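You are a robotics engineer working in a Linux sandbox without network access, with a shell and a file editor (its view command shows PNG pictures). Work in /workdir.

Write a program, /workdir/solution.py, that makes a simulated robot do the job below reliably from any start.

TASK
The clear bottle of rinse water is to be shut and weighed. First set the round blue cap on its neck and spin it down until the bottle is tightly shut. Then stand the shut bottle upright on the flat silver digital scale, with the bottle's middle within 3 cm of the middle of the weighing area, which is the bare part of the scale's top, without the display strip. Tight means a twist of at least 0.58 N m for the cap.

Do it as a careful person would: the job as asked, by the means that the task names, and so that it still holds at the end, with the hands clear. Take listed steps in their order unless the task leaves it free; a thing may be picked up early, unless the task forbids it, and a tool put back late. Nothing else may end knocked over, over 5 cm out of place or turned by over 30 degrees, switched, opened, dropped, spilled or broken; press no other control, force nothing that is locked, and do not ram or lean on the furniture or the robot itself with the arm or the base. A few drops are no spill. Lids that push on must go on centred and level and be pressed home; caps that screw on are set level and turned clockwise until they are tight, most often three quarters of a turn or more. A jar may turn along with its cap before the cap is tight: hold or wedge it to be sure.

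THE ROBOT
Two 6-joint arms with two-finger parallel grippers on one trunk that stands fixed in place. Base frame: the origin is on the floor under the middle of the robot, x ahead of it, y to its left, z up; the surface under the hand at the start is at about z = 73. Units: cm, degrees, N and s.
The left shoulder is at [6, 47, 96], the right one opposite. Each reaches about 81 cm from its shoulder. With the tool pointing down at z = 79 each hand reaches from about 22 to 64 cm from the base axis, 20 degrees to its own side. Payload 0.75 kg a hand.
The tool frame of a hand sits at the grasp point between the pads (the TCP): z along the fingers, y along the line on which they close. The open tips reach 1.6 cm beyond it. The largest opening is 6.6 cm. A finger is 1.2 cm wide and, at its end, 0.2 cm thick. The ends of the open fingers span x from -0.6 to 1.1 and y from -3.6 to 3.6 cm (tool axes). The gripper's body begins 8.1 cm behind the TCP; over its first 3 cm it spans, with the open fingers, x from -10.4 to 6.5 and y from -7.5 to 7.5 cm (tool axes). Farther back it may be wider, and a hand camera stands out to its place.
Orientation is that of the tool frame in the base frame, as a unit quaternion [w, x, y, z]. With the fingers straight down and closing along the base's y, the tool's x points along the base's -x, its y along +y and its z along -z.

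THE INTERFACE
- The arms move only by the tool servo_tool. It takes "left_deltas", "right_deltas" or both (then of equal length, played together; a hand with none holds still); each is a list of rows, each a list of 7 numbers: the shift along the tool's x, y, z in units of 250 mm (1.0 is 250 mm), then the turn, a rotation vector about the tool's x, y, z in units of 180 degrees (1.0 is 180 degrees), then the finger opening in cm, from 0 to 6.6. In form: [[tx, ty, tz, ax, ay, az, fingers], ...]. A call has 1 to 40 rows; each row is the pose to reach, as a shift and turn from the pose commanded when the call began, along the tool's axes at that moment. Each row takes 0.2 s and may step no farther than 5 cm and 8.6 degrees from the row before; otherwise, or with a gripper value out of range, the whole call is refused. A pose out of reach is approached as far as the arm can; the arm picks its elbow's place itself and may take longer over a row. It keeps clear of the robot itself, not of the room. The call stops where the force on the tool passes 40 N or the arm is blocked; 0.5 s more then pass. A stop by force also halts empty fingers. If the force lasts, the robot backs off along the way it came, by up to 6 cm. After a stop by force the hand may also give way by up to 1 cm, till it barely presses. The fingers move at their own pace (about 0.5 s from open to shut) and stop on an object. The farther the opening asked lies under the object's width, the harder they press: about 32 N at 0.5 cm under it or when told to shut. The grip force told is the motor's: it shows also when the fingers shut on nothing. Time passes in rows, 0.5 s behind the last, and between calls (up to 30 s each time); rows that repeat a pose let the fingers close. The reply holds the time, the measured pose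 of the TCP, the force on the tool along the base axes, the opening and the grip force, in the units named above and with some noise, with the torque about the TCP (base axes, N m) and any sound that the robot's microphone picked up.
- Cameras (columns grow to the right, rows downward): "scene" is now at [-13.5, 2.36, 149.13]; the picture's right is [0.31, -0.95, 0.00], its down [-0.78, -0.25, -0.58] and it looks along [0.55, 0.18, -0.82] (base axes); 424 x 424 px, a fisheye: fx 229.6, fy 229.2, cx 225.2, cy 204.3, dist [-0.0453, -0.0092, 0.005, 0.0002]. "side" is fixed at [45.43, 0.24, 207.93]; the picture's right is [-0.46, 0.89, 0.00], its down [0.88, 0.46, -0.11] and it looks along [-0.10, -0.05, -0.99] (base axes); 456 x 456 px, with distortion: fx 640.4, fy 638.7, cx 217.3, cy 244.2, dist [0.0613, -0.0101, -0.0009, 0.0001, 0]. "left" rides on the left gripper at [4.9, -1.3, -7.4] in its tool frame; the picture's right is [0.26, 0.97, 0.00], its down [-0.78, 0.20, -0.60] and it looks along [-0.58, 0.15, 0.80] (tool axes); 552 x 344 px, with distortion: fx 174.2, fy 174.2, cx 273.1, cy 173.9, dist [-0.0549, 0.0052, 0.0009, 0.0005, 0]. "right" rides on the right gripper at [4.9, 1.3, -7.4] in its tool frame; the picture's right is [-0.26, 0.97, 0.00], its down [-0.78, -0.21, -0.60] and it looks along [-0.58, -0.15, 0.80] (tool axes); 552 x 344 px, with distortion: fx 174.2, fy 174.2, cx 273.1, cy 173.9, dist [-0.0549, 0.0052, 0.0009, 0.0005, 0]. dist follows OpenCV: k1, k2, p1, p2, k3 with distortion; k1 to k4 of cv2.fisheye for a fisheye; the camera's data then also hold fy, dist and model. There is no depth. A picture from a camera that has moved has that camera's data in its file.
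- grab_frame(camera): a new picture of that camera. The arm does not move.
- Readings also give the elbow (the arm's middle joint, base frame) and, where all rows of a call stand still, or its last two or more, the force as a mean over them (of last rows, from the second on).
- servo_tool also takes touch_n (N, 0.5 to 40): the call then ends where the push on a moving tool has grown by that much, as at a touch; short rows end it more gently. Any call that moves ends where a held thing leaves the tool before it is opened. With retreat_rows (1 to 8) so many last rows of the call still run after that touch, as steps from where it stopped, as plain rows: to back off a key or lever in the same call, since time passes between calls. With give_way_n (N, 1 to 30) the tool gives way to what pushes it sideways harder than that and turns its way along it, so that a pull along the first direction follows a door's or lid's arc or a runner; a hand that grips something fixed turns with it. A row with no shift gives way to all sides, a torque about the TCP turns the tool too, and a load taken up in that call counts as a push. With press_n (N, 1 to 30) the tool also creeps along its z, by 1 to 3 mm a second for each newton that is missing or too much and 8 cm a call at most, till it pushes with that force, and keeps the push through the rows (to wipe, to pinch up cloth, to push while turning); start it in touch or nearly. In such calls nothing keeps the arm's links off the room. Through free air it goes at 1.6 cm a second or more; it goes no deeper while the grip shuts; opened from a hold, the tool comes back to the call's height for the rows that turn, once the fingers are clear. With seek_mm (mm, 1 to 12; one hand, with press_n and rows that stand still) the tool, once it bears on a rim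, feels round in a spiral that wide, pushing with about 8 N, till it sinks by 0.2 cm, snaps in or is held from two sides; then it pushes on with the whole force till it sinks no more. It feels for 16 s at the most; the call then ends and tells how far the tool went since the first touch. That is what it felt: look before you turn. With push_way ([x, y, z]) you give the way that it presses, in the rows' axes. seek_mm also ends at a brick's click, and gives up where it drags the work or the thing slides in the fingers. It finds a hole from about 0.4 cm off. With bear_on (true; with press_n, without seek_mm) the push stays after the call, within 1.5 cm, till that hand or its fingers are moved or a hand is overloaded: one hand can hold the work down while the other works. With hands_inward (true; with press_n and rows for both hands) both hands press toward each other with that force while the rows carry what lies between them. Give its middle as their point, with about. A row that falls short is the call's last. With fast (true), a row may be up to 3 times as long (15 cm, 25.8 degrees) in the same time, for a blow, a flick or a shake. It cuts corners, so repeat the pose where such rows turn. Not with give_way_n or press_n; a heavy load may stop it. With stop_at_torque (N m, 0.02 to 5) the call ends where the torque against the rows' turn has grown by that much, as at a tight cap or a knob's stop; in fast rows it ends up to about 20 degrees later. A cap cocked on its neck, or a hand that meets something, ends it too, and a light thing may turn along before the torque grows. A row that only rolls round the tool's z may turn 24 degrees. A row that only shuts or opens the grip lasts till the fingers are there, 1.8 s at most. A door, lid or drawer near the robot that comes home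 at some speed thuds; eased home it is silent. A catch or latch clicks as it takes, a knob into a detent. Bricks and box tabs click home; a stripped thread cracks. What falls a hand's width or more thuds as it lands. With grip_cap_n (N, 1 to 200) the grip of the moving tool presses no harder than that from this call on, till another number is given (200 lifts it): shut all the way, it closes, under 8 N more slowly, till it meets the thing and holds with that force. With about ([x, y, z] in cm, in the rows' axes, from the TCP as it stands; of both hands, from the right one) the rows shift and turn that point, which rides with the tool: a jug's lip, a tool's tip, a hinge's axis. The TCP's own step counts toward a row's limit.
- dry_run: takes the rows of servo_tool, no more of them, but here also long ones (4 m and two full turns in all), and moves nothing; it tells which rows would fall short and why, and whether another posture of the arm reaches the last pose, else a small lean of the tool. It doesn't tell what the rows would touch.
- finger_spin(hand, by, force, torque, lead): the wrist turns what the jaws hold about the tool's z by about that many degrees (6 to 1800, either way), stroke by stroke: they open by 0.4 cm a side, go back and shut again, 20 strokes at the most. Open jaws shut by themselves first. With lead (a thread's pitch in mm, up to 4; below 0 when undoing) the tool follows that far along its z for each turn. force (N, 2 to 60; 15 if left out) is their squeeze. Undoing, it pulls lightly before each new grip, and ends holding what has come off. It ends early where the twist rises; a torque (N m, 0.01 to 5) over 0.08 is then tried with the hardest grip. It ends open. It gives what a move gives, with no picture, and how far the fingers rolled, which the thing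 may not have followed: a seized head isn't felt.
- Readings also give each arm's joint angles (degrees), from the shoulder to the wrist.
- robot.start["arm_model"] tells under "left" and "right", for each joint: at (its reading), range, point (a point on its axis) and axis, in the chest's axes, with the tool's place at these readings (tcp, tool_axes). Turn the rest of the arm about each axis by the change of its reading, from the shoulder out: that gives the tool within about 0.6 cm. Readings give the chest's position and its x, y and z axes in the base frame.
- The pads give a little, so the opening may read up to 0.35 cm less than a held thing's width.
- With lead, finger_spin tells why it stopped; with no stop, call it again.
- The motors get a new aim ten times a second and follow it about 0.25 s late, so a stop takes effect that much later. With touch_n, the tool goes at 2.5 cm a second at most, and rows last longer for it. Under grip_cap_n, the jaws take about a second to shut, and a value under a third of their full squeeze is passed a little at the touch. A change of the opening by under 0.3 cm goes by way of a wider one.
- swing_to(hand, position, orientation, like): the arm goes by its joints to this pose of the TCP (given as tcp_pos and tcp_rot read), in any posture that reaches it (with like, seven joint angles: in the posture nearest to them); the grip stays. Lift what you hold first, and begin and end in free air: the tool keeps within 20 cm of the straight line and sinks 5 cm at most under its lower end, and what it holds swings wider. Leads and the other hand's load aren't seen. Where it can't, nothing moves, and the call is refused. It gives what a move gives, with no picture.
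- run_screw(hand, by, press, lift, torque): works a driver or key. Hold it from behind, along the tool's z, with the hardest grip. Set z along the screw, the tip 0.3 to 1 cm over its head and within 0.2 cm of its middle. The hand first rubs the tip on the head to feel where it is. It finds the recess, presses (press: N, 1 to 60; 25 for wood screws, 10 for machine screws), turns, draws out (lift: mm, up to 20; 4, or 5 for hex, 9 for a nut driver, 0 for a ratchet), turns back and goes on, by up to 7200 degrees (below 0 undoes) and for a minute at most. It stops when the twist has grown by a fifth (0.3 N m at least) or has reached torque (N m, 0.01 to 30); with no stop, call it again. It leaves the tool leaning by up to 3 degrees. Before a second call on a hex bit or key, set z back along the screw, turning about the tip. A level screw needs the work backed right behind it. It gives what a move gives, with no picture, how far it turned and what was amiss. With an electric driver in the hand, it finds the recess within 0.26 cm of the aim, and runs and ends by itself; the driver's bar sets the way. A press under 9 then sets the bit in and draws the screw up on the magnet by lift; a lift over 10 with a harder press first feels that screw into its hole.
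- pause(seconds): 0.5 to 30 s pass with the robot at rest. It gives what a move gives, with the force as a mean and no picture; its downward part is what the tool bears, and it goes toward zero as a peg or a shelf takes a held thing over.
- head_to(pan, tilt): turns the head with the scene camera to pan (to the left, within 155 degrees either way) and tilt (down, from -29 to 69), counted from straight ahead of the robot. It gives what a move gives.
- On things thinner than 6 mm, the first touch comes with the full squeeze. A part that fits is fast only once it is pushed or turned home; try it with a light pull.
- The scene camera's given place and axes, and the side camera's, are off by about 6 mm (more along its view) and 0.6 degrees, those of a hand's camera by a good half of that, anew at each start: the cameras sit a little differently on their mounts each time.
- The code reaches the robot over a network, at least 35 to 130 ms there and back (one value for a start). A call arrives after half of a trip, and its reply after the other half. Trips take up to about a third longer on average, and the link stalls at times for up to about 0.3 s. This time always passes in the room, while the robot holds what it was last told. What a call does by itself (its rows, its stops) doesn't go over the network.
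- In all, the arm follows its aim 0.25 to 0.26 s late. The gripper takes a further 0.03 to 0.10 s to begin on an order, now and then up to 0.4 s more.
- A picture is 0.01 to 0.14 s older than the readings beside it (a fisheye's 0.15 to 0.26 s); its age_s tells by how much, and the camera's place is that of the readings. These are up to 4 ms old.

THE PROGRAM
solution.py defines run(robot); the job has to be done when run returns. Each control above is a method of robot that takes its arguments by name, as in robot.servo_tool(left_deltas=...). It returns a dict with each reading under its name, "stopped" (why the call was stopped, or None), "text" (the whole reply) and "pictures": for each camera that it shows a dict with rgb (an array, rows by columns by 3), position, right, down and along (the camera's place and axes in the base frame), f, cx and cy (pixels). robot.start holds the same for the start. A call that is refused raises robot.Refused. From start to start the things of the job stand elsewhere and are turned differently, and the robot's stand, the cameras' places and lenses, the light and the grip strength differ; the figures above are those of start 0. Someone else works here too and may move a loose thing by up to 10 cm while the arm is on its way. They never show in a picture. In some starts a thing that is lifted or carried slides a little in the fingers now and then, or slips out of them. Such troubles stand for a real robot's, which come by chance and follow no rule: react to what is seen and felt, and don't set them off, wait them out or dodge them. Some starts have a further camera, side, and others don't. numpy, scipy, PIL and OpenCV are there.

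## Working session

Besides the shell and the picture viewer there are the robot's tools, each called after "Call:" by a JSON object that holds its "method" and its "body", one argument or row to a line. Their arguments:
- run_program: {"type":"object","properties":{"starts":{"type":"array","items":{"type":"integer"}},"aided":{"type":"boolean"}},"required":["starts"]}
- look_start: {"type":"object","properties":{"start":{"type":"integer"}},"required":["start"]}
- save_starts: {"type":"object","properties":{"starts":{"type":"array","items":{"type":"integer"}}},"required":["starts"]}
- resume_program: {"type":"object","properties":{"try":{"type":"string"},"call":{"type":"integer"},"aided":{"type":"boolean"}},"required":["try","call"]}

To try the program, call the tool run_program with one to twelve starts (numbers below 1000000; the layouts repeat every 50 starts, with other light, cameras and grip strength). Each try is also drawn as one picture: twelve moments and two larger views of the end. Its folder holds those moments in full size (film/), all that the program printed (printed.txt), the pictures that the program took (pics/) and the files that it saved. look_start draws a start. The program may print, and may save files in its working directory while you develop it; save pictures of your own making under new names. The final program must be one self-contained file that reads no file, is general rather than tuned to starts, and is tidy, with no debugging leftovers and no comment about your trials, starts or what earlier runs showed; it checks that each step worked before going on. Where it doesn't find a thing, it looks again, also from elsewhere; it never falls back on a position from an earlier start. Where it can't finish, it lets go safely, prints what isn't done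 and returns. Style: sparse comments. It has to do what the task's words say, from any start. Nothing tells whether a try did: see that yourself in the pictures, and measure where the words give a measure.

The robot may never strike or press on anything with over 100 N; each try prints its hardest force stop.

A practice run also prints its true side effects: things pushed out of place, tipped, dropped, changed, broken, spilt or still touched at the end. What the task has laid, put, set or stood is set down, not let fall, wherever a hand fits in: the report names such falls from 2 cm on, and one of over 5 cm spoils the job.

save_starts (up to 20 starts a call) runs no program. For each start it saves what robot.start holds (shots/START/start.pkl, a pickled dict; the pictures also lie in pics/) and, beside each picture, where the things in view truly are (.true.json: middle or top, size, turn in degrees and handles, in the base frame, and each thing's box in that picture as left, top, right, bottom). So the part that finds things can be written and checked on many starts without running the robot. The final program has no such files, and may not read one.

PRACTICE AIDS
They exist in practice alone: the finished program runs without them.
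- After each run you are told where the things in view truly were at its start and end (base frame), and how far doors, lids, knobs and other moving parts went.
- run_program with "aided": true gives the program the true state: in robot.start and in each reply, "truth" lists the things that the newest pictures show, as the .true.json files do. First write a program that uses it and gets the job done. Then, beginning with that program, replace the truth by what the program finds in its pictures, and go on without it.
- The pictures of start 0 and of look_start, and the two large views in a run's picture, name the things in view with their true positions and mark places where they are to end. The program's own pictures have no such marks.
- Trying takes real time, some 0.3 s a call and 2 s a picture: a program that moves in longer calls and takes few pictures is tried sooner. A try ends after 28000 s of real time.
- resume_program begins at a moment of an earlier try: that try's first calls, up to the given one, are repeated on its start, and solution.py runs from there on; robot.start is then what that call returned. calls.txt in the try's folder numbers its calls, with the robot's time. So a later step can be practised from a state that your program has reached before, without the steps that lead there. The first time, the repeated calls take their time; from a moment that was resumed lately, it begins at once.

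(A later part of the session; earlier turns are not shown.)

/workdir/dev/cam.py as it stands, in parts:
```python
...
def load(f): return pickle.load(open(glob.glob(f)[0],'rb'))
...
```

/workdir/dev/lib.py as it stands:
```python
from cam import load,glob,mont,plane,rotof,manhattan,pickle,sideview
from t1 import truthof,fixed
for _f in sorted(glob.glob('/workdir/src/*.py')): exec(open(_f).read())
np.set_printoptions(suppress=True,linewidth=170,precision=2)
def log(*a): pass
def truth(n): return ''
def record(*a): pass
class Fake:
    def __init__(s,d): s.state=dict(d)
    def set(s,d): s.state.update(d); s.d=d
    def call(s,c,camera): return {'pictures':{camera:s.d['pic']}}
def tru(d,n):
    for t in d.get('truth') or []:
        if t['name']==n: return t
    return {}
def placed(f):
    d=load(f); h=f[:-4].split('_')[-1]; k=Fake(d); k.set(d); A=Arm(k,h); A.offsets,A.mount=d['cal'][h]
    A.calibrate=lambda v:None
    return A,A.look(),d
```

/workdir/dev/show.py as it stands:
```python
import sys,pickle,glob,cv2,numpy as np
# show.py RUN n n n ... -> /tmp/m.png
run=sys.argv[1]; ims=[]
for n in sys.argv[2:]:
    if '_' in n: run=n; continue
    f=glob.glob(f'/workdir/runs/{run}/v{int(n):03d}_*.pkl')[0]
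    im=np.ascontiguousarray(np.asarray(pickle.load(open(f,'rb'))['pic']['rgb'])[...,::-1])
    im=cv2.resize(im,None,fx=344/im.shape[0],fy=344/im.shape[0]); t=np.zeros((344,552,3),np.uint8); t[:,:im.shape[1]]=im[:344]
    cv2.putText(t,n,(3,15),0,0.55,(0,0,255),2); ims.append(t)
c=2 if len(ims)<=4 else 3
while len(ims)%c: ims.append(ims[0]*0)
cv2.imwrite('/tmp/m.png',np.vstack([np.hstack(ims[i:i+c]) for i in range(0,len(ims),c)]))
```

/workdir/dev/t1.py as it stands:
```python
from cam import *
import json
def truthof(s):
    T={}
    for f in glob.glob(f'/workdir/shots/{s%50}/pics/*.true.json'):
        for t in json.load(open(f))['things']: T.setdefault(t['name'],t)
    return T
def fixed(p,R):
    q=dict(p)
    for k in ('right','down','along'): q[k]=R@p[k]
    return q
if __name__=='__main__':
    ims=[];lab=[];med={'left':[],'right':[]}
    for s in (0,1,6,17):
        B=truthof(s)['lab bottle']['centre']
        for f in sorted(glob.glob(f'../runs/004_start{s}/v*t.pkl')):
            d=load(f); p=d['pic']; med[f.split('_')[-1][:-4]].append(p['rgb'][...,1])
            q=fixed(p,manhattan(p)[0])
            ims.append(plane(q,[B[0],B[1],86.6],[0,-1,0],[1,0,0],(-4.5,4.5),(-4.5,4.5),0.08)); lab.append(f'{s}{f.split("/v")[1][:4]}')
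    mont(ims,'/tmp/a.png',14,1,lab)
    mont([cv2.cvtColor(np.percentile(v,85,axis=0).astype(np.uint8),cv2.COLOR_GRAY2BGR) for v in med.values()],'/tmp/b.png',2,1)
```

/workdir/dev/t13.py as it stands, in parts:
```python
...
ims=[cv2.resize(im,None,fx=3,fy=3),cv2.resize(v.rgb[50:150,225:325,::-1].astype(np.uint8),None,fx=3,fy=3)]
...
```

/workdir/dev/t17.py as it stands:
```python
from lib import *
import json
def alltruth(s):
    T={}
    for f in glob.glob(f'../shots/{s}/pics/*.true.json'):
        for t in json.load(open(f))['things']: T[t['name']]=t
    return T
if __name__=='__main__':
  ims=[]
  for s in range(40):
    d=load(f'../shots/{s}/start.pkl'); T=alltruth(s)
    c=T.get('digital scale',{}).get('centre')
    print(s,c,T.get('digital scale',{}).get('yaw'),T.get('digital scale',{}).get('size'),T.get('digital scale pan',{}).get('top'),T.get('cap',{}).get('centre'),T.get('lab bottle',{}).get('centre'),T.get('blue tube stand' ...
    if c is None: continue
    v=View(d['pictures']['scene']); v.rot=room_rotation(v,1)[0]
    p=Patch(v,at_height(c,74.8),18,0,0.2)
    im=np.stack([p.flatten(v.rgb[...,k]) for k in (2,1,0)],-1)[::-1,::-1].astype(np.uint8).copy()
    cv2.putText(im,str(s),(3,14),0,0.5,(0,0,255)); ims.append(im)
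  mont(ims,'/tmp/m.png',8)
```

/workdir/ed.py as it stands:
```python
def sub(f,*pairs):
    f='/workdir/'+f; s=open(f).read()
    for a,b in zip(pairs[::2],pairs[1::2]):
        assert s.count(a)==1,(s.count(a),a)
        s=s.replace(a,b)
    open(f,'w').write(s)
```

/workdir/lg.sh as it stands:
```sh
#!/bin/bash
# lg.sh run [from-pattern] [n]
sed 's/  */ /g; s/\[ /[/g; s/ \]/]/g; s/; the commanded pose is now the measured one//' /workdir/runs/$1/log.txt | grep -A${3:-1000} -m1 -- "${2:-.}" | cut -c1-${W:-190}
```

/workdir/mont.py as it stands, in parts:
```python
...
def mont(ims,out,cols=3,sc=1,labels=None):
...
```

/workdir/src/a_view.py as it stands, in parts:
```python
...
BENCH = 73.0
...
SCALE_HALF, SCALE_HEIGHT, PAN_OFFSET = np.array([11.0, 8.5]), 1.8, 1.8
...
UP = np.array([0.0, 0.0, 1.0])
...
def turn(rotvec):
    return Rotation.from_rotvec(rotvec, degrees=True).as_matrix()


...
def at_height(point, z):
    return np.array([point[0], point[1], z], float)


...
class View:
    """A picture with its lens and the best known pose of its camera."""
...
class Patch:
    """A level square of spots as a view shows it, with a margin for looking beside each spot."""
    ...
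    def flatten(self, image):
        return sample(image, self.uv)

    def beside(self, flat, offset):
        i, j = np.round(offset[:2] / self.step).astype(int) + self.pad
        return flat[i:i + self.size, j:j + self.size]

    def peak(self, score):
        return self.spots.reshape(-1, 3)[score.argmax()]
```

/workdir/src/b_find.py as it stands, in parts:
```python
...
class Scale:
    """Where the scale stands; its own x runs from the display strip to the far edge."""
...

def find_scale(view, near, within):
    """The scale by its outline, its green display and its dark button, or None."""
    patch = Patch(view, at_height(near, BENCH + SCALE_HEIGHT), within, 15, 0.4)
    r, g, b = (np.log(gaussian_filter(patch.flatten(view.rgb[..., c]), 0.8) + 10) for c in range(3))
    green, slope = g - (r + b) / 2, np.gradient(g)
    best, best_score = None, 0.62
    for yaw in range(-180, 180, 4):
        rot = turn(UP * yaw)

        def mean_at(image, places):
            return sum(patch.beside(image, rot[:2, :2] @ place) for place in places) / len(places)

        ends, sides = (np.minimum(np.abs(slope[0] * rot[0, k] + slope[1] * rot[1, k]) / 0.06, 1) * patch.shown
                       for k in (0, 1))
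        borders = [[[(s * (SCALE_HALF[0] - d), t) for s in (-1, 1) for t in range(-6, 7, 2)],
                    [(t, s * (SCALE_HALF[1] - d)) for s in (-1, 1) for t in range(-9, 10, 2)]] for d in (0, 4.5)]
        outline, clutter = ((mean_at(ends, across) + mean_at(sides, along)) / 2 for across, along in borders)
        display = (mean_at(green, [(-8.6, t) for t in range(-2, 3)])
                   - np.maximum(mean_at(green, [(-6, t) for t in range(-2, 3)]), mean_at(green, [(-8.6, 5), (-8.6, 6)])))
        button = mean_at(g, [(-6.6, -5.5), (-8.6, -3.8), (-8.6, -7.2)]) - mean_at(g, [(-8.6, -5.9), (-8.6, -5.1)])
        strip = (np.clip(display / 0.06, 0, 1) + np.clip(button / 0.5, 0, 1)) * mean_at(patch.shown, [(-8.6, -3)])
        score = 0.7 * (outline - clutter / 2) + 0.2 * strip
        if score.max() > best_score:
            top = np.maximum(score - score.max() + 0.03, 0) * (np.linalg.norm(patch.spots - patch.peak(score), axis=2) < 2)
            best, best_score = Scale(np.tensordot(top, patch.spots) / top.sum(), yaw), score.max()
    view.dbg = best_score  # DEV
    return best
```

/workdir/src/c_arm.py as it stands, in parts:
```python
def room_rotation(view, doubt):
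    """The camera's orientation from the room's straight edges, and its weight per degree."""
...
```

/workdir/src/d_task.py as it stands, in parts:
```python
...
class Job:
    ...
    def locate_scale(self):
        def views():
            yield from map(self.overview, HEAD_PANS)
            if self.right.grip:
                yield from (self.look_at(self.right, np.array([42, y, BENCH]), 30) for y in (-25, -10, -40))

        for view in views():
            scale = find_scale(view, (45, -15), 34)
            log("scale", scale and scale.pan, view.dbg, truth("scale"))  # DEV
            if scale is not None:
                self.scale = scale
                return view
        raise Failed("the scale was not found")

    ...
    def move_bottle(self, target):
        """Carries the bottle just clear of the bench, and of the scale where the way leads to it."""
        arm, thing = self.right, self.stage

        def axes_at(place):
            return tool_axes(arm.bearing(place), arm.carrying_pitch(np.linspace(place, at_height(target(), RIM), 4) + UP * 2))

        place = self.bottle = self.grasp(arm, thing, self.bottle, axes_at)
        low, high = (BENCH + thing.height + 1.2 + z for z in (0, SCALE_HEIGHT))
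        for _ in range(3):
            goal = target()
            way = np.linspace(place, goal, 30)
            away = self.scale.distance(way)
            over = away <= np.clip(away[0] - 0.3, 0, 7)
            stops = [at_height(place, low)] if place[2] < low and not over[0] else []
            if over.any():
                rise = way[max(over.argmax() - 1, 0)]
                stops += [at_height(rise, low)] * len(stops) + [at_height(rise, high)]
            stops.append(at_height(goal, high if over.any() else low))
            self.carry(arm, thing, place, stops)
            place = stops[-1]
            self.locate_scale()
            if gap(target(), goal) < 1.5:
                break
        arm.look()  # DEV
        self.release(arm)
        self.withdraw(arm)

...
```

```bash
cd /workdir/dev; sed -i 's/for s in range(40):/for s in [80, 130, 180, 230, 280, 330, 380, 430, 78, 128, 178, 228, 89, 139, 52, 102, 57, 107, 72, 87]:/' t17.py; python3 t17.py | head -8; nproc
```

```text
80 [37.5, -36.3, 73.9] -90.0 [17.0, 22.0, 1.8] [39.3, -36.3, 74.8] [34.0, 8.0, 74.3] [37.6, -6.0, 79.8] None
130 [37.5, -36.3, 73.9] -90.0 [17.0, 22.0, 1.8] [39.3, -36.3, 74.8] [34.0, 8.0, 74.3] [37.6, -6.0, 79.8] [55.0, -26.3, 75.5]
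180 [37.5, -36.3, 73.9] -90.0 [17.0, 22.0, 1.8] [39.3, -36.3, 74.8] [34.0, 8.0, 74.3] [37.6, -6.0, 79.8] [55.0, -26.3, 75.5]
230 [37.5, -36.3, 73.9] -90.0 [17.0, 22.0, 1.8] [39.3, -36.3, 74.8] [34.0, 8.0, 74.3] [37.6, -6.0, 79.8] [55.0, -26.3, 75.5]
280 [37.5, -36.3, 73.9] -90.0 [17.0, 22.0, 1.8] [39.3, -36.3, 74.8] [34.0, 8.0, 74.3] [37.6, -6.0, 79.8] [55.0, -26.3, 75.5]
330 [37.5, -36.3, 73.9] -90.0 [17.0, 22.0, 1.8] [39.3, -36.3, 74.8] [34.0, 8.0, 74.3] [37.6, -6.0, 79.8] None
380 [37.5, -36.3, 73.9] -90.0 [17.0, 22.0, 1.8] [39.3, -36.3, 74.8] [34.0, 8.0, 74.3] [37.6, -6.0, 79.8] [55.0, -26.3, 75.5]
430 [37.5, -36.3, 73.9] -90.0 [17.0, 22.0, 1.8] [39.3, -36.3, 74.8] [34.0, 8.0, 74.3] [37.6, -6.0, 79.8] [55.0, -26.3, 75.5]
2
```

View /tmp/m.png

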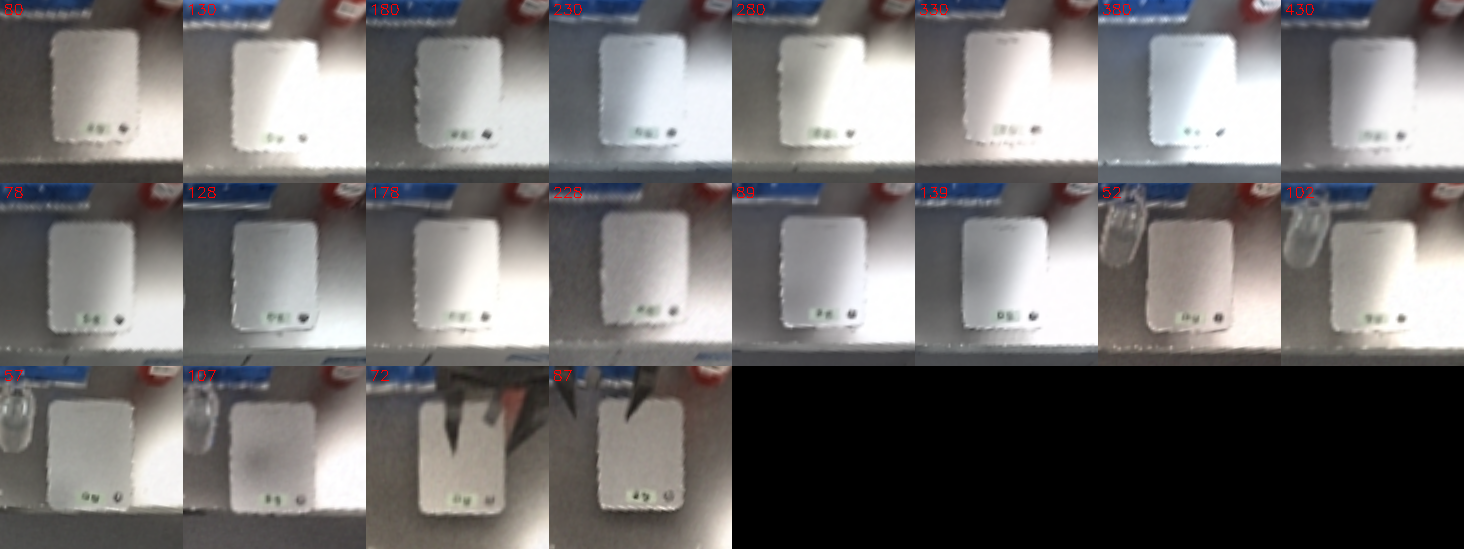

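```bash
cd /workdir/dev; cat > t18.py <<'E'
from lib import *
from t17 import alltruth
import sys,time
from multiprocessing import Pool
def scores(view, near, within):
    patch = Patch(view, at_height(near, BENCH + SCALE_HEIGHT), within, 15, 0.4)
    r, g, b = (np.log(gaussian_filter(patch.flatten(view.rgb[..., c]), 0.8) + 10) for c in range(3))
    green, slope = g - (r + b) / 2, np.gradient(g)
    bright = np.clip((g - np.log(np.median(view.rgb[..., 1]) + 10)) / 0.2 + 0.5, 0, 1)
    plain = bright * np.clip(2 - np.hypot(*slope) / 0.025, 0, 1)
    for yaw in range(-180, 180, 4):
        rot = turn(UP * yaw)

        def mean_at(image, places):
            return sum(patch.beside(image, rot[:2, :2] @ place) for place in places) / len(places)

        ends, sides = (np.minimum(np.abs(slope[0] * rot[0, k] + slope[1] * rot[1, k]) / 0.06, 1) * patch.shown
                       for k in (0, 1))
        outline = (mean_at(ends, [(s * SCALE_HALF[0], t) for s in (-1, 1) for t in range(-6, 7, 2)])
                   + mean_at(sides, [(t, s * SCALE_HALF[1]) for s in (-1, 1) for t in range(-9, 10, 2)])) / 2
        top = mean_at(plain, [(s, t) for s in (-5.5, -2, 1.5, 5, 8.5) for t in (-6.5, -3, 0, 3, 6.5)])
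        display = (mean_at(green, [(-8.6, t) for t in range(-2, 3)])
                   - np.maximum(mean_at(green, [(-6, t) for t in range(-2, 3)]), mean_at(green, [(-8.6, 5), (-8.6, 6)])))
        button = np.min([mean_at(g, [p]) for p in [(-6.6, -5.5), (-8.6, -3.8), (-8.6, -7.2)]],0) - mean_at(g, [(-8.6, -5.9), (-8.6, -5.1)])
        yield patch,yaw,np.stack([outline,top,np.clip(display / 0.06, 0, 1),np.clip(button / 0.3, 0, 1)],-1)
def total(c): return (0.7*c[...,0]+0.2*c[...,2]+0.2*c[...,3])*np.minimum(c[...,1]/0.75,1)
def one(a):
    f,s=a
    d=load(f); v=View(d['pic'] if 'pic' in d else d['pictures']['scene']); v.rot=room_rotation(v,1)[0]
    c=np.array(alltruth(s)['digital scale']['centre'])
    T=(0,);F=(0,)
    for p,yaw,comp in scores(v,(45,-15),34):
        sc=total(comp); near=(np.linalg.norm(p.spots[...,:2]-c[:2],axis=2)<3.5)&(abs(yaw)<=12)
        for m,nm in ((near,'T'),(~near,'F')):
            k=np.unravel_index((sc*m).argmax(),sc.shape); x=((sc*m)[k],yaw,p.spots[k][:2]-c[:2],comp[k])
            if nm=='T' and x[0]>T[0]: T=x
            if nm=='F' and x[0]>F[0]: F=x
    return f,T,F
L=[(f,int(f.split('/')[2])) for f in glob.glob('../shots/*/start.pkl')]+[(f,int(f.split('/')[2].split('start')[1])) for f in sorted(glob.glob('../runs/01[67]*/v*scene.pkl'))]
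with Pool(2) as P: R=P.map(one,L)
print(len(R))
for f,T,F in sorted(R,key=lambda r:r[1][0])[:14]+sorted(R,key=lambda r:-r[2][0])[:10]: print(f[3:-4],'%.2f'%T[0],*T[1:],'| %.2f'%F[0],*F[1:])
print(np.percentile([r[1][0] for r in R],[5,25,50,75]),np.percentile([r[2][0] for r in R],[25,50,75,95]),min(r[1][0]-r[2][0] for r in R))
E
time python3 t18.py
```

```text
190
runs/016_start22/v037_scene 0.24 12 [-0.5  1.8] [0.74 0.24 1.   0.11] | 0.49 148 [-20.5 -22.2] [0.41 0.76 0.02 1.  ]
runs/016_start35/v037_scene 0.40 0 [-0.7  0.2] [0.64 0.36 1.   0.99] | 0.52 100 [-6.7 35.4] [0.47 0.71 0.09 1.  ]
runs/017_start32/v034_scene 0.48 0 [-0.1 -0.4] [0.79 0.38 1.   1.  ] | 0.62 88 [-6.1 44.8] [0.69 0.7  0.08 0.84]
runs/017_start27/v039_scene 0.49 4 [-0.5 -0.3] [0.77 0.39 1.   1.  ] | 0.72 88 [-6.5 49.3] [0.7  0.77 0.16 1.  ]
shots/30/start 0.63 0 [-0.1 -0.3] [0.59 0.96 0.16 0.93] | 0.48 -180 [0.3 0.1] [0.66 0.95 0.09 0.  ]
runs/016_start27/v037_scene 0.65 4 [-0.9  0.1] [0.63 0.59 0.93 1.  ] | 0.68 92 [-6.5 49.3] [0.73 0.78 0.17 0.67]
runs/016_start0/v034_scene 0.65 4 [-0.5  0.4] [0.71 0.56 1.   0.9 ] | 0.64 -112 [-5.3 43.2] [0.65 0.73 0.   1.  ]
runs/017_start30/v322_scene 0.66 0 [-0.1  0.1] [0.57 0.88 0.27 1.  ] | 0.50 148 [ 5.1 -2.3] [0.45 0.84 0.   0.94]
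runs/017_start30/v247_scene 0.67 0 [-0.1  0.1] [0.59 0.87 0.26 1.  ] | 0.51 144 [ 1.5 -9.1] [0.48 0.87 0.   0.85]
runs/017_start30/v274_scene 0.67 0 [-0.1  0.1] [0.59 0.88 0.29 1.  ] | 0.51 144 [ 1.5 -9.1] [0.48 0.85 0.   0.89]
runs/017_start30/v034_scene 0.67 0 [-0.1  0.1] [0.65 0.98 0.12 0.96] | 0.58 76 [ 1.1 53.3] [0.54 0.79 0.   1.  ]
runs/017_start30/v276_scene 0.68 0 [-0.1  0.1] [0.6  0.88 0.29 1.  ] | 0.51 140 [ 1.1 -8.3] [0.44 0.88 0.   1.  ]
runs/017_start30/v297_scene 0.68 0 [-0.1  0.1] [0.59 0.88 0.31 1.  ] | 0.51 144 [ 1.5 -9.1] [0.48 0.87 0.   0.89]
runs/017_start30/v249_scene 0.68 0 [-0.1  0.1] [0.59 0.87 0.33 1.  ] | 0.52 144 [ 1.5 -9.1] [0.46 0.86 0.   0.96]
shots/17/start 1.04 0 [-0.1  0. ] [1.   0.92 0.92 0.76] | 0.91 -180 [-0.5  0. ] [0.99 0.82 0.06 1.  ]
shots/72/start 1.07 0 [-0.1 -1. ] [0.99 0.8  1.   0.9 ] | 0.73 -180 [-0.1 -1. ] [0.99 0.77 0.17 0.  ]
runs/017_start27/v039_scene 0.49 4 [-0.5 -0.3] [0.77 0.39 1.   1.  ] | 0.72 88 [-6.5 49.3] [0.7  0.77 0.16 1.  ]
shots/10/start 1.06 0 [-0.1  0.1] [0.94 0.96 1.   1.  ] | 0.72 -180 [0.7 0.5] [0.91 0.87 0.   0.42]
runs/016_start22/v050_scene 1.02 0 [-0.9  0.2] [1.   1.   0.97 0.61] | 0.72 -180 [-0.5  0.6] [1.   0.87 0.1  0.  ]
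runs/017_start37/v142_scene 1.04 0 [-0.9 -0.6] [1.   1.   1.   0.72] | 0.72 -180 [-0.9 -0.6] [1.   0.88 0.09 0.  ]
runs/017_start37/v007_scene 1.03 0 [-0.9 -0.6] [1.   1.   1.   0.63] | 0.71 -180 [-1.3 -0.6] [0.99 0.87 0.09 0.  ]
shots/9/start 1.08 0 [0.3 1. ] [0.99 0.96 0.99 0.94] | 0.71 -180 [0.7 1. ] [1.   0.93 0.07 0.  ]
runs/017_start22/v011_scene 1.05 0 [-0.9  0.6] [1.   1.   1.   0.74] | 0.71 -180 [-1.3  0.2] [1.   0.88 0.06 0.  ]
runs/017_start22/v007_scene 1.05 0 [-0.9  0.6] [1.   1.   1.   0.77] | 0.71 -180 [-1.3  0.2] [1.   0.89 0.05 0.  ]
[0.67 0.87 1.01 1.04] [0.59 0.65 0.67 0.71] -0.2539130441537754
real	1m51.470s
user	2m20.687s
sys	0m1.539s
```

```bash
cd /workdir; python3 dev/show.py 016_start22 37 016_start35 37 017_start32 34 017_start27 39 017_start30 34 247
```

```text
(no output)
```

View /tmp/m.png

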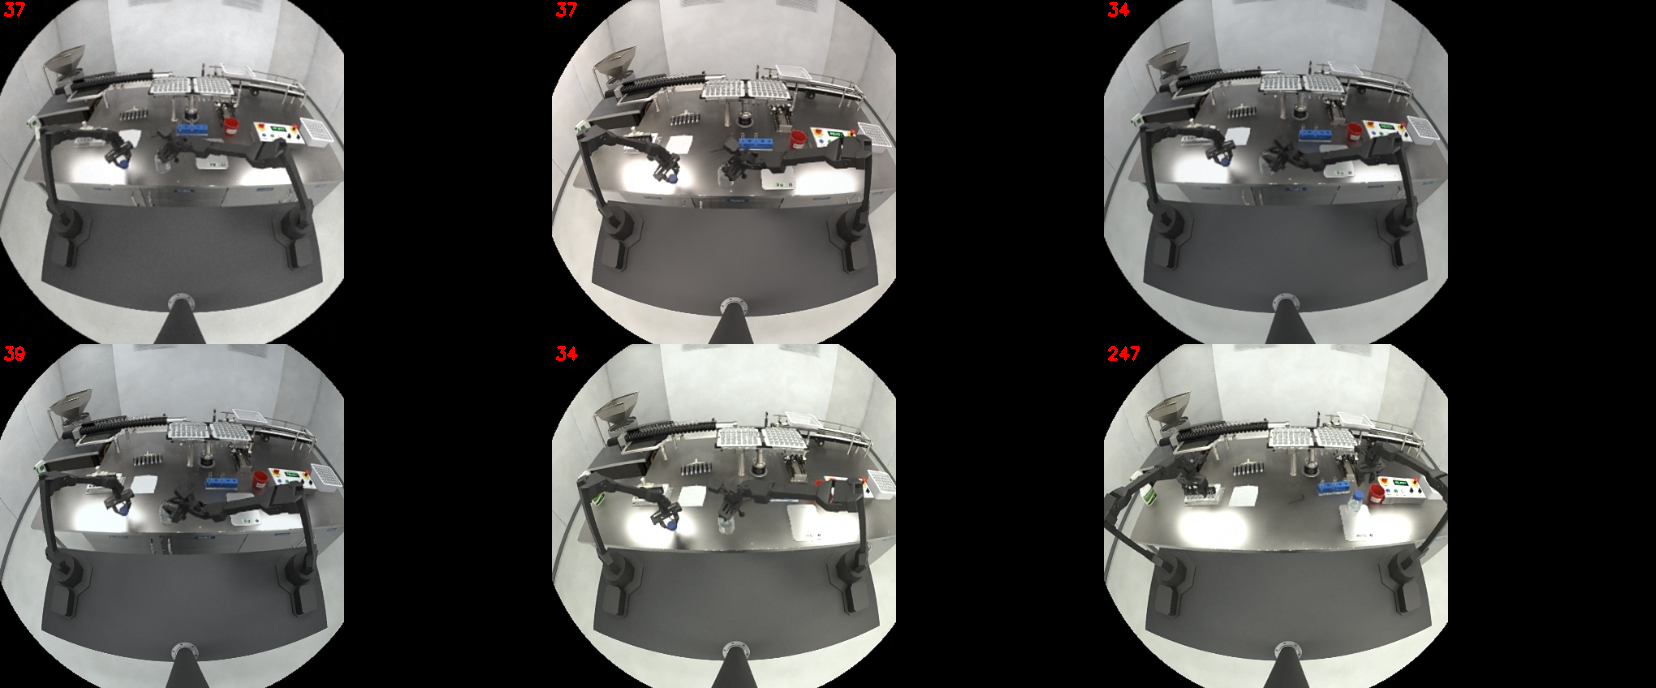

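```bash
cd /workdir/dev; python3 - <<'E'
s=open('t18.py').read()
s=s.replace('''    for yaw in range(-180, 180, 4):''','''    haze = [gaussian_filter(s, 3) for s in slope]
    glare = g > np.log(np.percentile(view.rgb[..., 1], 99.7))
    for yaw in range(-180, 180, 4):''')
s=s.replace('''        ends, sides = (np.minimum(np.abs(slope[0] * rot[0, k] + slope[1] * rot[1, k]) / 0.06, 1) * patch.shown
                       for k in (0, 1))''','''        sharp = np.abs(np.tensordot(rot[:2, :2].T, slope, 1)) - np.abs(np.tensordot(rot[:2, :2].T, haze, 1))
        ends, sides = np.clip(sharp / 0.03, 0.3 * glare, 1) * patch.shown''')
s=s.replace("for f in sorted(glob.glob('../runs/01[67]*/v*scene.pkl'))]","for f in sorted(glob.glob('../runs/01[67]*/v*scene.pkl')) if not 30<int(f[-13:-10])<42 and int(f[-13:-10])<260]")
s=s.replace("(~near,'F')","((np.linalg.norm(p.spots[...,:2]-c[:2],axis=2)>3.5)|(12<abs(yaw)<168),'F')")
open('t18.py','w').write(s)
E
time python3 t18.py
```

```text
171
shots/30/start 0.68 0 [-0.1  0.1] [0.69 0.98 0.12 0.85] | 0.46 176 [4.3 0.1] [0.55 0.98 0.   0.38]
runs/017_start30/v213_scene 0.72 0 [-0.1  0.5] [0.66 0.81 0.39 0.92] | 0.57 160 [ 1.5 -7.5] [0.53 0.88 0.   1.  ]
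runs/017_start30/v247_scene 0.73 0 [-0.1  0.1] [0.68 0.87 0.26 1.  ] | 0.51 160 [  1.5 -12.3] [0.45 0.82 0.   1.  ]
runs/017_start30/v249_scene 0.74 0 [-0.1  0.1] [0.67 0.87 0.33 1.  ] | 0.51 144 [ 1.5 -9.1] [0.46 0.86 0.   0.96]
runs/017_start30/v224_scene 0.74 0 [-0.1  0.1] [0.67 0.88 0.34 1.  ] | 0.53 164 [  1.1 -12.3] [0.47 0.85 0.   0.99]
runs/017_start30/v011_scene 0.76 0 [-0.5  0.5] [0.73 0.99 0.31 0.93] | 0.47 152 [  4.7 -11.5] [0.5  0.72 0.   0.73]
runs/017_start30/v151_scene 0.77 0 [-0.5  0.5] [0.75 0.96 0.29 0.91] | 0.50 168 [  1.5 -12.3] [0.45 0.87 0.   0.92]
runs/017_start30/v180_scene 0.77 0 [-0.1  0.5] [0.74 0.9  0.3  0.94] | 0.50 168 [  1.9 -12.3] [0.5  0.85 0.   0.76]
runs/017_start30/v204_scene 0.77 0 [-0.1  0.5] [0.74 0.9  0.28 0.96] | 0.49 124 [  2.3 -12.7] [0.4  0.77 0.05 0.96]
runs/017_start30/v007_scene 0.77 0 [-0.1  0.5] [0.75 0.99 0.34 0.89] | 0.47 164 [ 7.5 -1.1] [0.43 0.68 0.2  0.85]
runs/017_start30/v184_scene 0.78 0 [-0.5  0.5] [0.73 0.86 0.38 0.96] | 0.49 164 [  0.7 -11.9] [0.44 0.9  0.   0.91]
runs/017_start30/v134_scene 0.78 0 [-0.1  0.1] [0.76 0.92 0.24 1.  ] | 0.47 148 [  4.7 -11.1] [0.47 0.76 0.   0.67]
runs/017_start30/v191_scene 0.78 0 [-0.5  0.5] [0.76 1.   0.27 1.  ] | 0.49 112 [  3.1 -11.1] [0.39 0.75 0.05 1.  ]
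runs/017_start30/v141_scene 0.79 0 [-0.5  0.1] [0.77 0.95 0.24 1.  ] | 0.48 132 [  5.1 -10.3] [0.41 0.74 0.   1.  ]
shots/8/start 1.07 0 [-0.2  0.6] [0.96 0.96 1.   1.  ] | 0.70 -180 [4.6 0.2] [0.72 0.8  0.03 0.93]
runs/016_start27/v150_scene 0.95 4 [-0.5 -0.3] [0.79 0.78 1.   1.  ] | 0.69 16 [-1.7  1.7] [0.6  0.77 0.39 0.96]
runs/016_start27/v162_scene 1.02 4 [-0.5 -0.7] [0.9  0.95 0.92 1.  ] | 0.67 16 [-1.3  1.3] [0.59 0.83 0.54 0.75]
runs/016_start0/v134_scene 0.97 0 [-0.1 -0. ] [0.85 0.83 1.   0.87] | 0.66 16 [0.3 2. ] [0.67 0.78 0.98 0.  ]
shots/10/start 1.06 0 [-0.1  0.1] [0.94 0.96 1.   1.  ] | 0.66 -176 [3.9 0.5] [0.66 0.92 0.   1.  ]
runs/016_start27/v154_scene 1.04 4 [-0.5 -0.3] [0.92 0.95 1.   1.  ] | 0.66 16 [-0.5  1.3] [0.68 0.85 0.9  0.  ]
runs/016_start27/v158_scene 1.04 4 [-0.5 -0.3] [0.91 0.96 1.   1.  ] | 0.65 16 [-0.5  1.7] [0.66 0.8  0.91 0.  ]
runs/017_start2/v006_scene 1.00 0 [0.3 0.4] [0.87 0.99 0.95 1.  ] | 0.64 -152 [1.5 0.8] [0.62 0.9  0.   1.  ]
runs/016_start27/v160_scene 0.97 0 [-0.9  0.1] [0.89 0.99 1.   0.73] | 0.63 16 [-0.5  2.1] [0.65 0.83 0.87 0.  ]
runs/017_start27/v158_scene 1.04 0 [-0.5 -0.3] [0.91 0.83 1.   1.  ] | 0.63 16 [-0.5  1.7] [0.65 0.73 0.93 0.  ]
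[0.77 0.95 1.02 1.04] [0.53 0.56 0.59 0.63] 0.15569864167975334
real	1m55.876s
user	2m47.021s
sys	0m1.455s
```

```bash
cd /workdir; python3 - <<'E'
from ed import sub
s=open('src/b_find.py').read()
i=s.index('def find_scale')
s=s[:i]+'''def find_scale(view, near, within):
    """The scale by its outline, its plain top, its green display and its dark button, or None."""
    patch = Patch(view, at_height(near, BENCH + SCALE_HEIGHT), within, 15, 0.4)
    r, g, b = (np.log(gaussian_filter(patch.flatten(view.rgb[..., c]), 0.8) + 10) for c in range(3))
    usual, brightest = np.log(np.percentile(view.rgb[..., 1], (50, 99.7)) + 10)
    green, glare, slope = g - (r + b) / 2, g > brightest - 0.04, np.array(np.gradient(g))
    haze = gaussian_filter(slope, (0, 3, 3))
    plain = np.clip((g - usual) / 0.2 + 0.5, 0, 1) * np.clip(2 - np.hypot(*slope) / 0.025, 0, 1)
    best, best_score = None, 0.62
    for yaw in range(-180, 180, 4):
        rot = turn(UP * yaw)[:2, :2]

        def mean_at(image, xs, ys):
            return sum(patch.beside(image, rot @ (x, y)) for x in xs for y in ys) / (len(xs) * len(ys))

        sharp = np.abs(np.tensordot(rot.T, slope, 1)) - np.abs(np.tensordot(rot.T, haze, 1))
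        ends, sides = np.clip(sharp / 0.03, 0.3 * glare, 1) * patch.shown
        outline = (mean_at(ends, SCALE_HALF[0] * np.array([-1, 1]), range(-6, 7, 2))
                   + mean_at(sides, range(-9, 10, 2), SCALE_HALF[1] * np.array([-1, 1]))) / 2
        top = mean_at(plain, (-5.5, -2, 1.5, 5, 8.5), (-6.5, -3, 0, 3, 6.5))
        display = (mean_at(green, [-8.6], range(-2, 3))
                   - np.maximum(mean_at(green, [-6], range(-2, 3)), mean_at(green, [-8.6], (5, 6))))
        button = (np.min([mean_at(g, [x], [y]) for x, y in ((-6.6, -5.5), (-8.6, -3.8), (-8.6, -7.2))], 0)
                  - mean_at(g, [-8.6], (-5.9, -5.1)))
        strip = (np.clip(display / 0.06, 0, 1) + np.clip(button / 0.3, 0, 1)) * mean_at(patch.shown, [-8.6], [-3])
        score = (0.7 * outline + 0.2 * strip) * np.minimum(top / 0.75, 1)
        if score.max() > best_score:
            close = np.linalg.norm(patch.spots - patch.peak(score), axis=2) < 2
            weight = np.maximum(score - score.max() + 0.03, 0) * close
            best, best_score = Scale(np.tensordot(weight, patch.spots) / weight.sum(), yaw), score.max()
    view.dbg = best_score  # DEV
    return best


'''
open('src/b_find.py','w').write(s)
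sub('src/d_task.py','''        for view in views():
            scale = find_scale(view, (45, -15), 34)''','''        area = ((45, -15), 34) if self.scale is None else (self.scale.centre, 14)
        for view in views():
            scale = find_scale(view, *area)''',
'''            place = stops[-1]
            self.locate_scale()
''','''            place = stops[-1]
            if away[-1] == 0:
                self.locate_scale()
''')
E
python3 dev/show.py 017_start30 226 228 230 232; ./lg.sh 017_start30 . 400 | sed -n '/#22[3-9]/,/#233/p' | head -40
```

```text
 #223 t355.4 head_to r {'pan': 0, 'tilt': 52} [37.94 -35.98 94.91] j6 -4.5 F [11.7, 4.1, -2.3] Mz 0.02 w 6.59 0.0 | 6.59 0.0 -0.5 stops so far: 7, the hardest at 48 N
#224 pic scene T[43.4, -34.2, 87.7] y-132.0 t0 T[43.4, -34.2, 81.6] y168.0 t0
scale [60.23 -47.91 74.8] 0.74 T[39.3, -36.3, 74.8] y-90.0 tNone
 #225 t358.1 r [44.27 -35.38 97.84] j6 -3.6 F [-14.0, -4.5, -4.9] Mz 0.08 w 6.59 0.0 | 6.59 0.03 -0.3 stops so far: 7, the hardest at 48 N
move right [44.35 -35.35 97.85] err [-0.08 -0.04 -0.01] [-0.36 0.21 -0.27] slack 16.5
#226 pic right T[43.4, -34.2, 87.7] y-132.0 t0 T[43.4, -34.2, 81.6] y168.0 t0
see shut bottle [43.25 -33.87 89.13] 
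note right shut bottle raw [43.25 -33.87 89.13] now [43.21 -33.87 88.98] [44.13 -33.54 85.9] T[43.4, -34.2, 87.7] y-132.0 t0 [-0.64 -0.36 -1.13 2.8 1.46 4.38] [0.27 0.16 -0.2 -0.4 0.02 -1.71
off centre [-16.09 14.36 11.1] [-14.87 12.86 11.1]
margins [1. 1. 1. 0.61 0.11 -0.3 0.22 0.74 1. 1. 1. 0.92 0.9 0.97 1.]
 #227 t361.3 r [44.14 -33.63 92.12] j6 -4.0 F [15.1, 3.6, -0.5] Mz -0.02 w 6.59 0.0 | 6.59 0.02 0.2 stops so far: 7, the hardest at 48 N
move right [44.21 -33.52 91.87] err [-0.07 -0.11 0.25] [-0.28 0.09 -0.18] slack 23.85
#228 pic right T[43.4, -34.2, 87.7] y-132.0 t0 T[43.4, -34.2, 81.6] y168.0 t0
see shut bottle None 
 #229 t363.4 r [43.07 -33.87 97.72] j6 -4.8 F [-14.1, -6.2, -4.7] Mz -0.01 w 6.59 0.0 | 6.59 0.0 0.0 stops so far: 7, the hardest at 48 N
move right [43.15 -33.89 97.85] err [-0.07 0.02 -0.13] [0.24 -0.16 0.24] slack 17.1
#230 pic right T[43.4, -34.2, 87.7] y-132.0 t0 T[43.4, -34.2, 81.6] y168.0 t0
see shut bottle [43.03 -33.96 89.17] 
note right shut bottle raw [43.03 -33.96 89.17] now [42.96 -33.98 89.1] [44.17 -33.85 85.9] T[43.4, -34.2, 87.7] y-132.0 t0 [-0.66 -0.9 -0.73 2.79 1.62 4.54] [0.27 0.13 -0.24 -0.44 0.04 -1.9
margins [1. 1. 1. 0.61 0.11 -0.3 0.22 0.74 1. 1. 1. 0.9 0.88 0.96 1.]
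```

View /tmp/m.png

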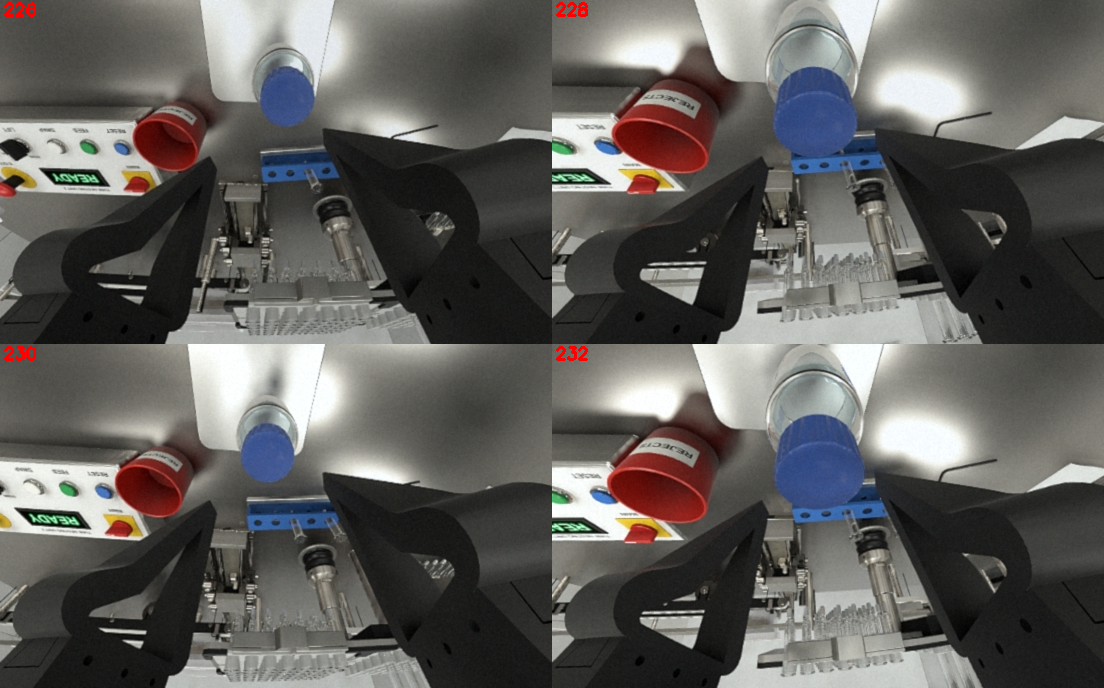

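```bash
cd /workdir/dev; cat t14.py; cat > t19.py <<'E'
from lib import *
from t17 import alltruth
import random
random.seed(1)
L=sorted(glob.glob('../runs/01[5-7]*/v*_right.pkl'))+sorted(glob.glob('../runs/01[5-7]*/v*_scene.pkl'))
random.shuffle(L); ims=[]
L=['../runs/017_start30/v228_right.pkl','../runs/017_start30/v247_scene.pkl']+[f for f in L if int(f.split('/')[-1][1:4])>125 and 'start30' not in f][:10]
for f in L:
    d=load(f); v=View(d['pic'])
    lit = v.rgb[(v.grey > 50) & (v.grey < 220)]
    cast = np.median(lit / lit.mean(1, keepdims=True), axis=0)
    r,g,b=[gaussian_filter(c,1) for c in np.moveaxis(np.minimum(v.rgb / cast, 245 / cast.max()), 2, 0)]
    m=(b-(r+g)/2)>np.maximum(14,0.27*b)
    h=(g-r)/np.maximum(b-r,1)
    im=(v.rgb[...,::-1]*0.5).astype(np.uint8)
    im[m]=cv2.applyColorMap(np.clip(h/0.6*255,0,255).astype(np.uint8),cv2.COLORMAP_JET)[m]
    if 'scene' in f: im=cv2.resize(im[120:235,170:354],(552,344),interpolation=0)
    ims.append(im)
mont(ims,'/tmp/m.png',3)
E
python3 t19.py
```

```text
from lib import *
import sys
from multiprocessing import Pool
def one(f):
    if f.endswith('scene.pkl'): return
    d=load(f); c=tru(d,'cap'); h=f[:-4].split('_')[-1]
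    if not c or c.get('tilt',0)>3 or d[h+'_opening']<6.5: return
    near=np.array(c['centre']); p=np.array(d[h+'_tcp_pos'])
    if not 4<np.linalg.norm(p-near)<24 or p[2]-near[2]<3 or int(f.split('/v')[-1][:3])<5: return
    A,v,d=placed(f); r=find_cap(v,near,13)
    return f[14:],None if r is None else r-near, None if r is None else fit_cap(v,r)[2]
R=[r for r in Pool(8).map(one,sorted(glob.glob(f'/workdir/runs/{sys.argv[1]}*/v*.pkl'))) if r]
for f,e,s in R:
    if e is None or np.abs(e).max()>0.9 or s<0.8: print(f,e,s)
E=np.array([r[1] for r in R if r[1] is not None]); print(len(R),len(E),E.mean(0),E.std(0),np.mean([r[2] for r in R if r[2]]))
```

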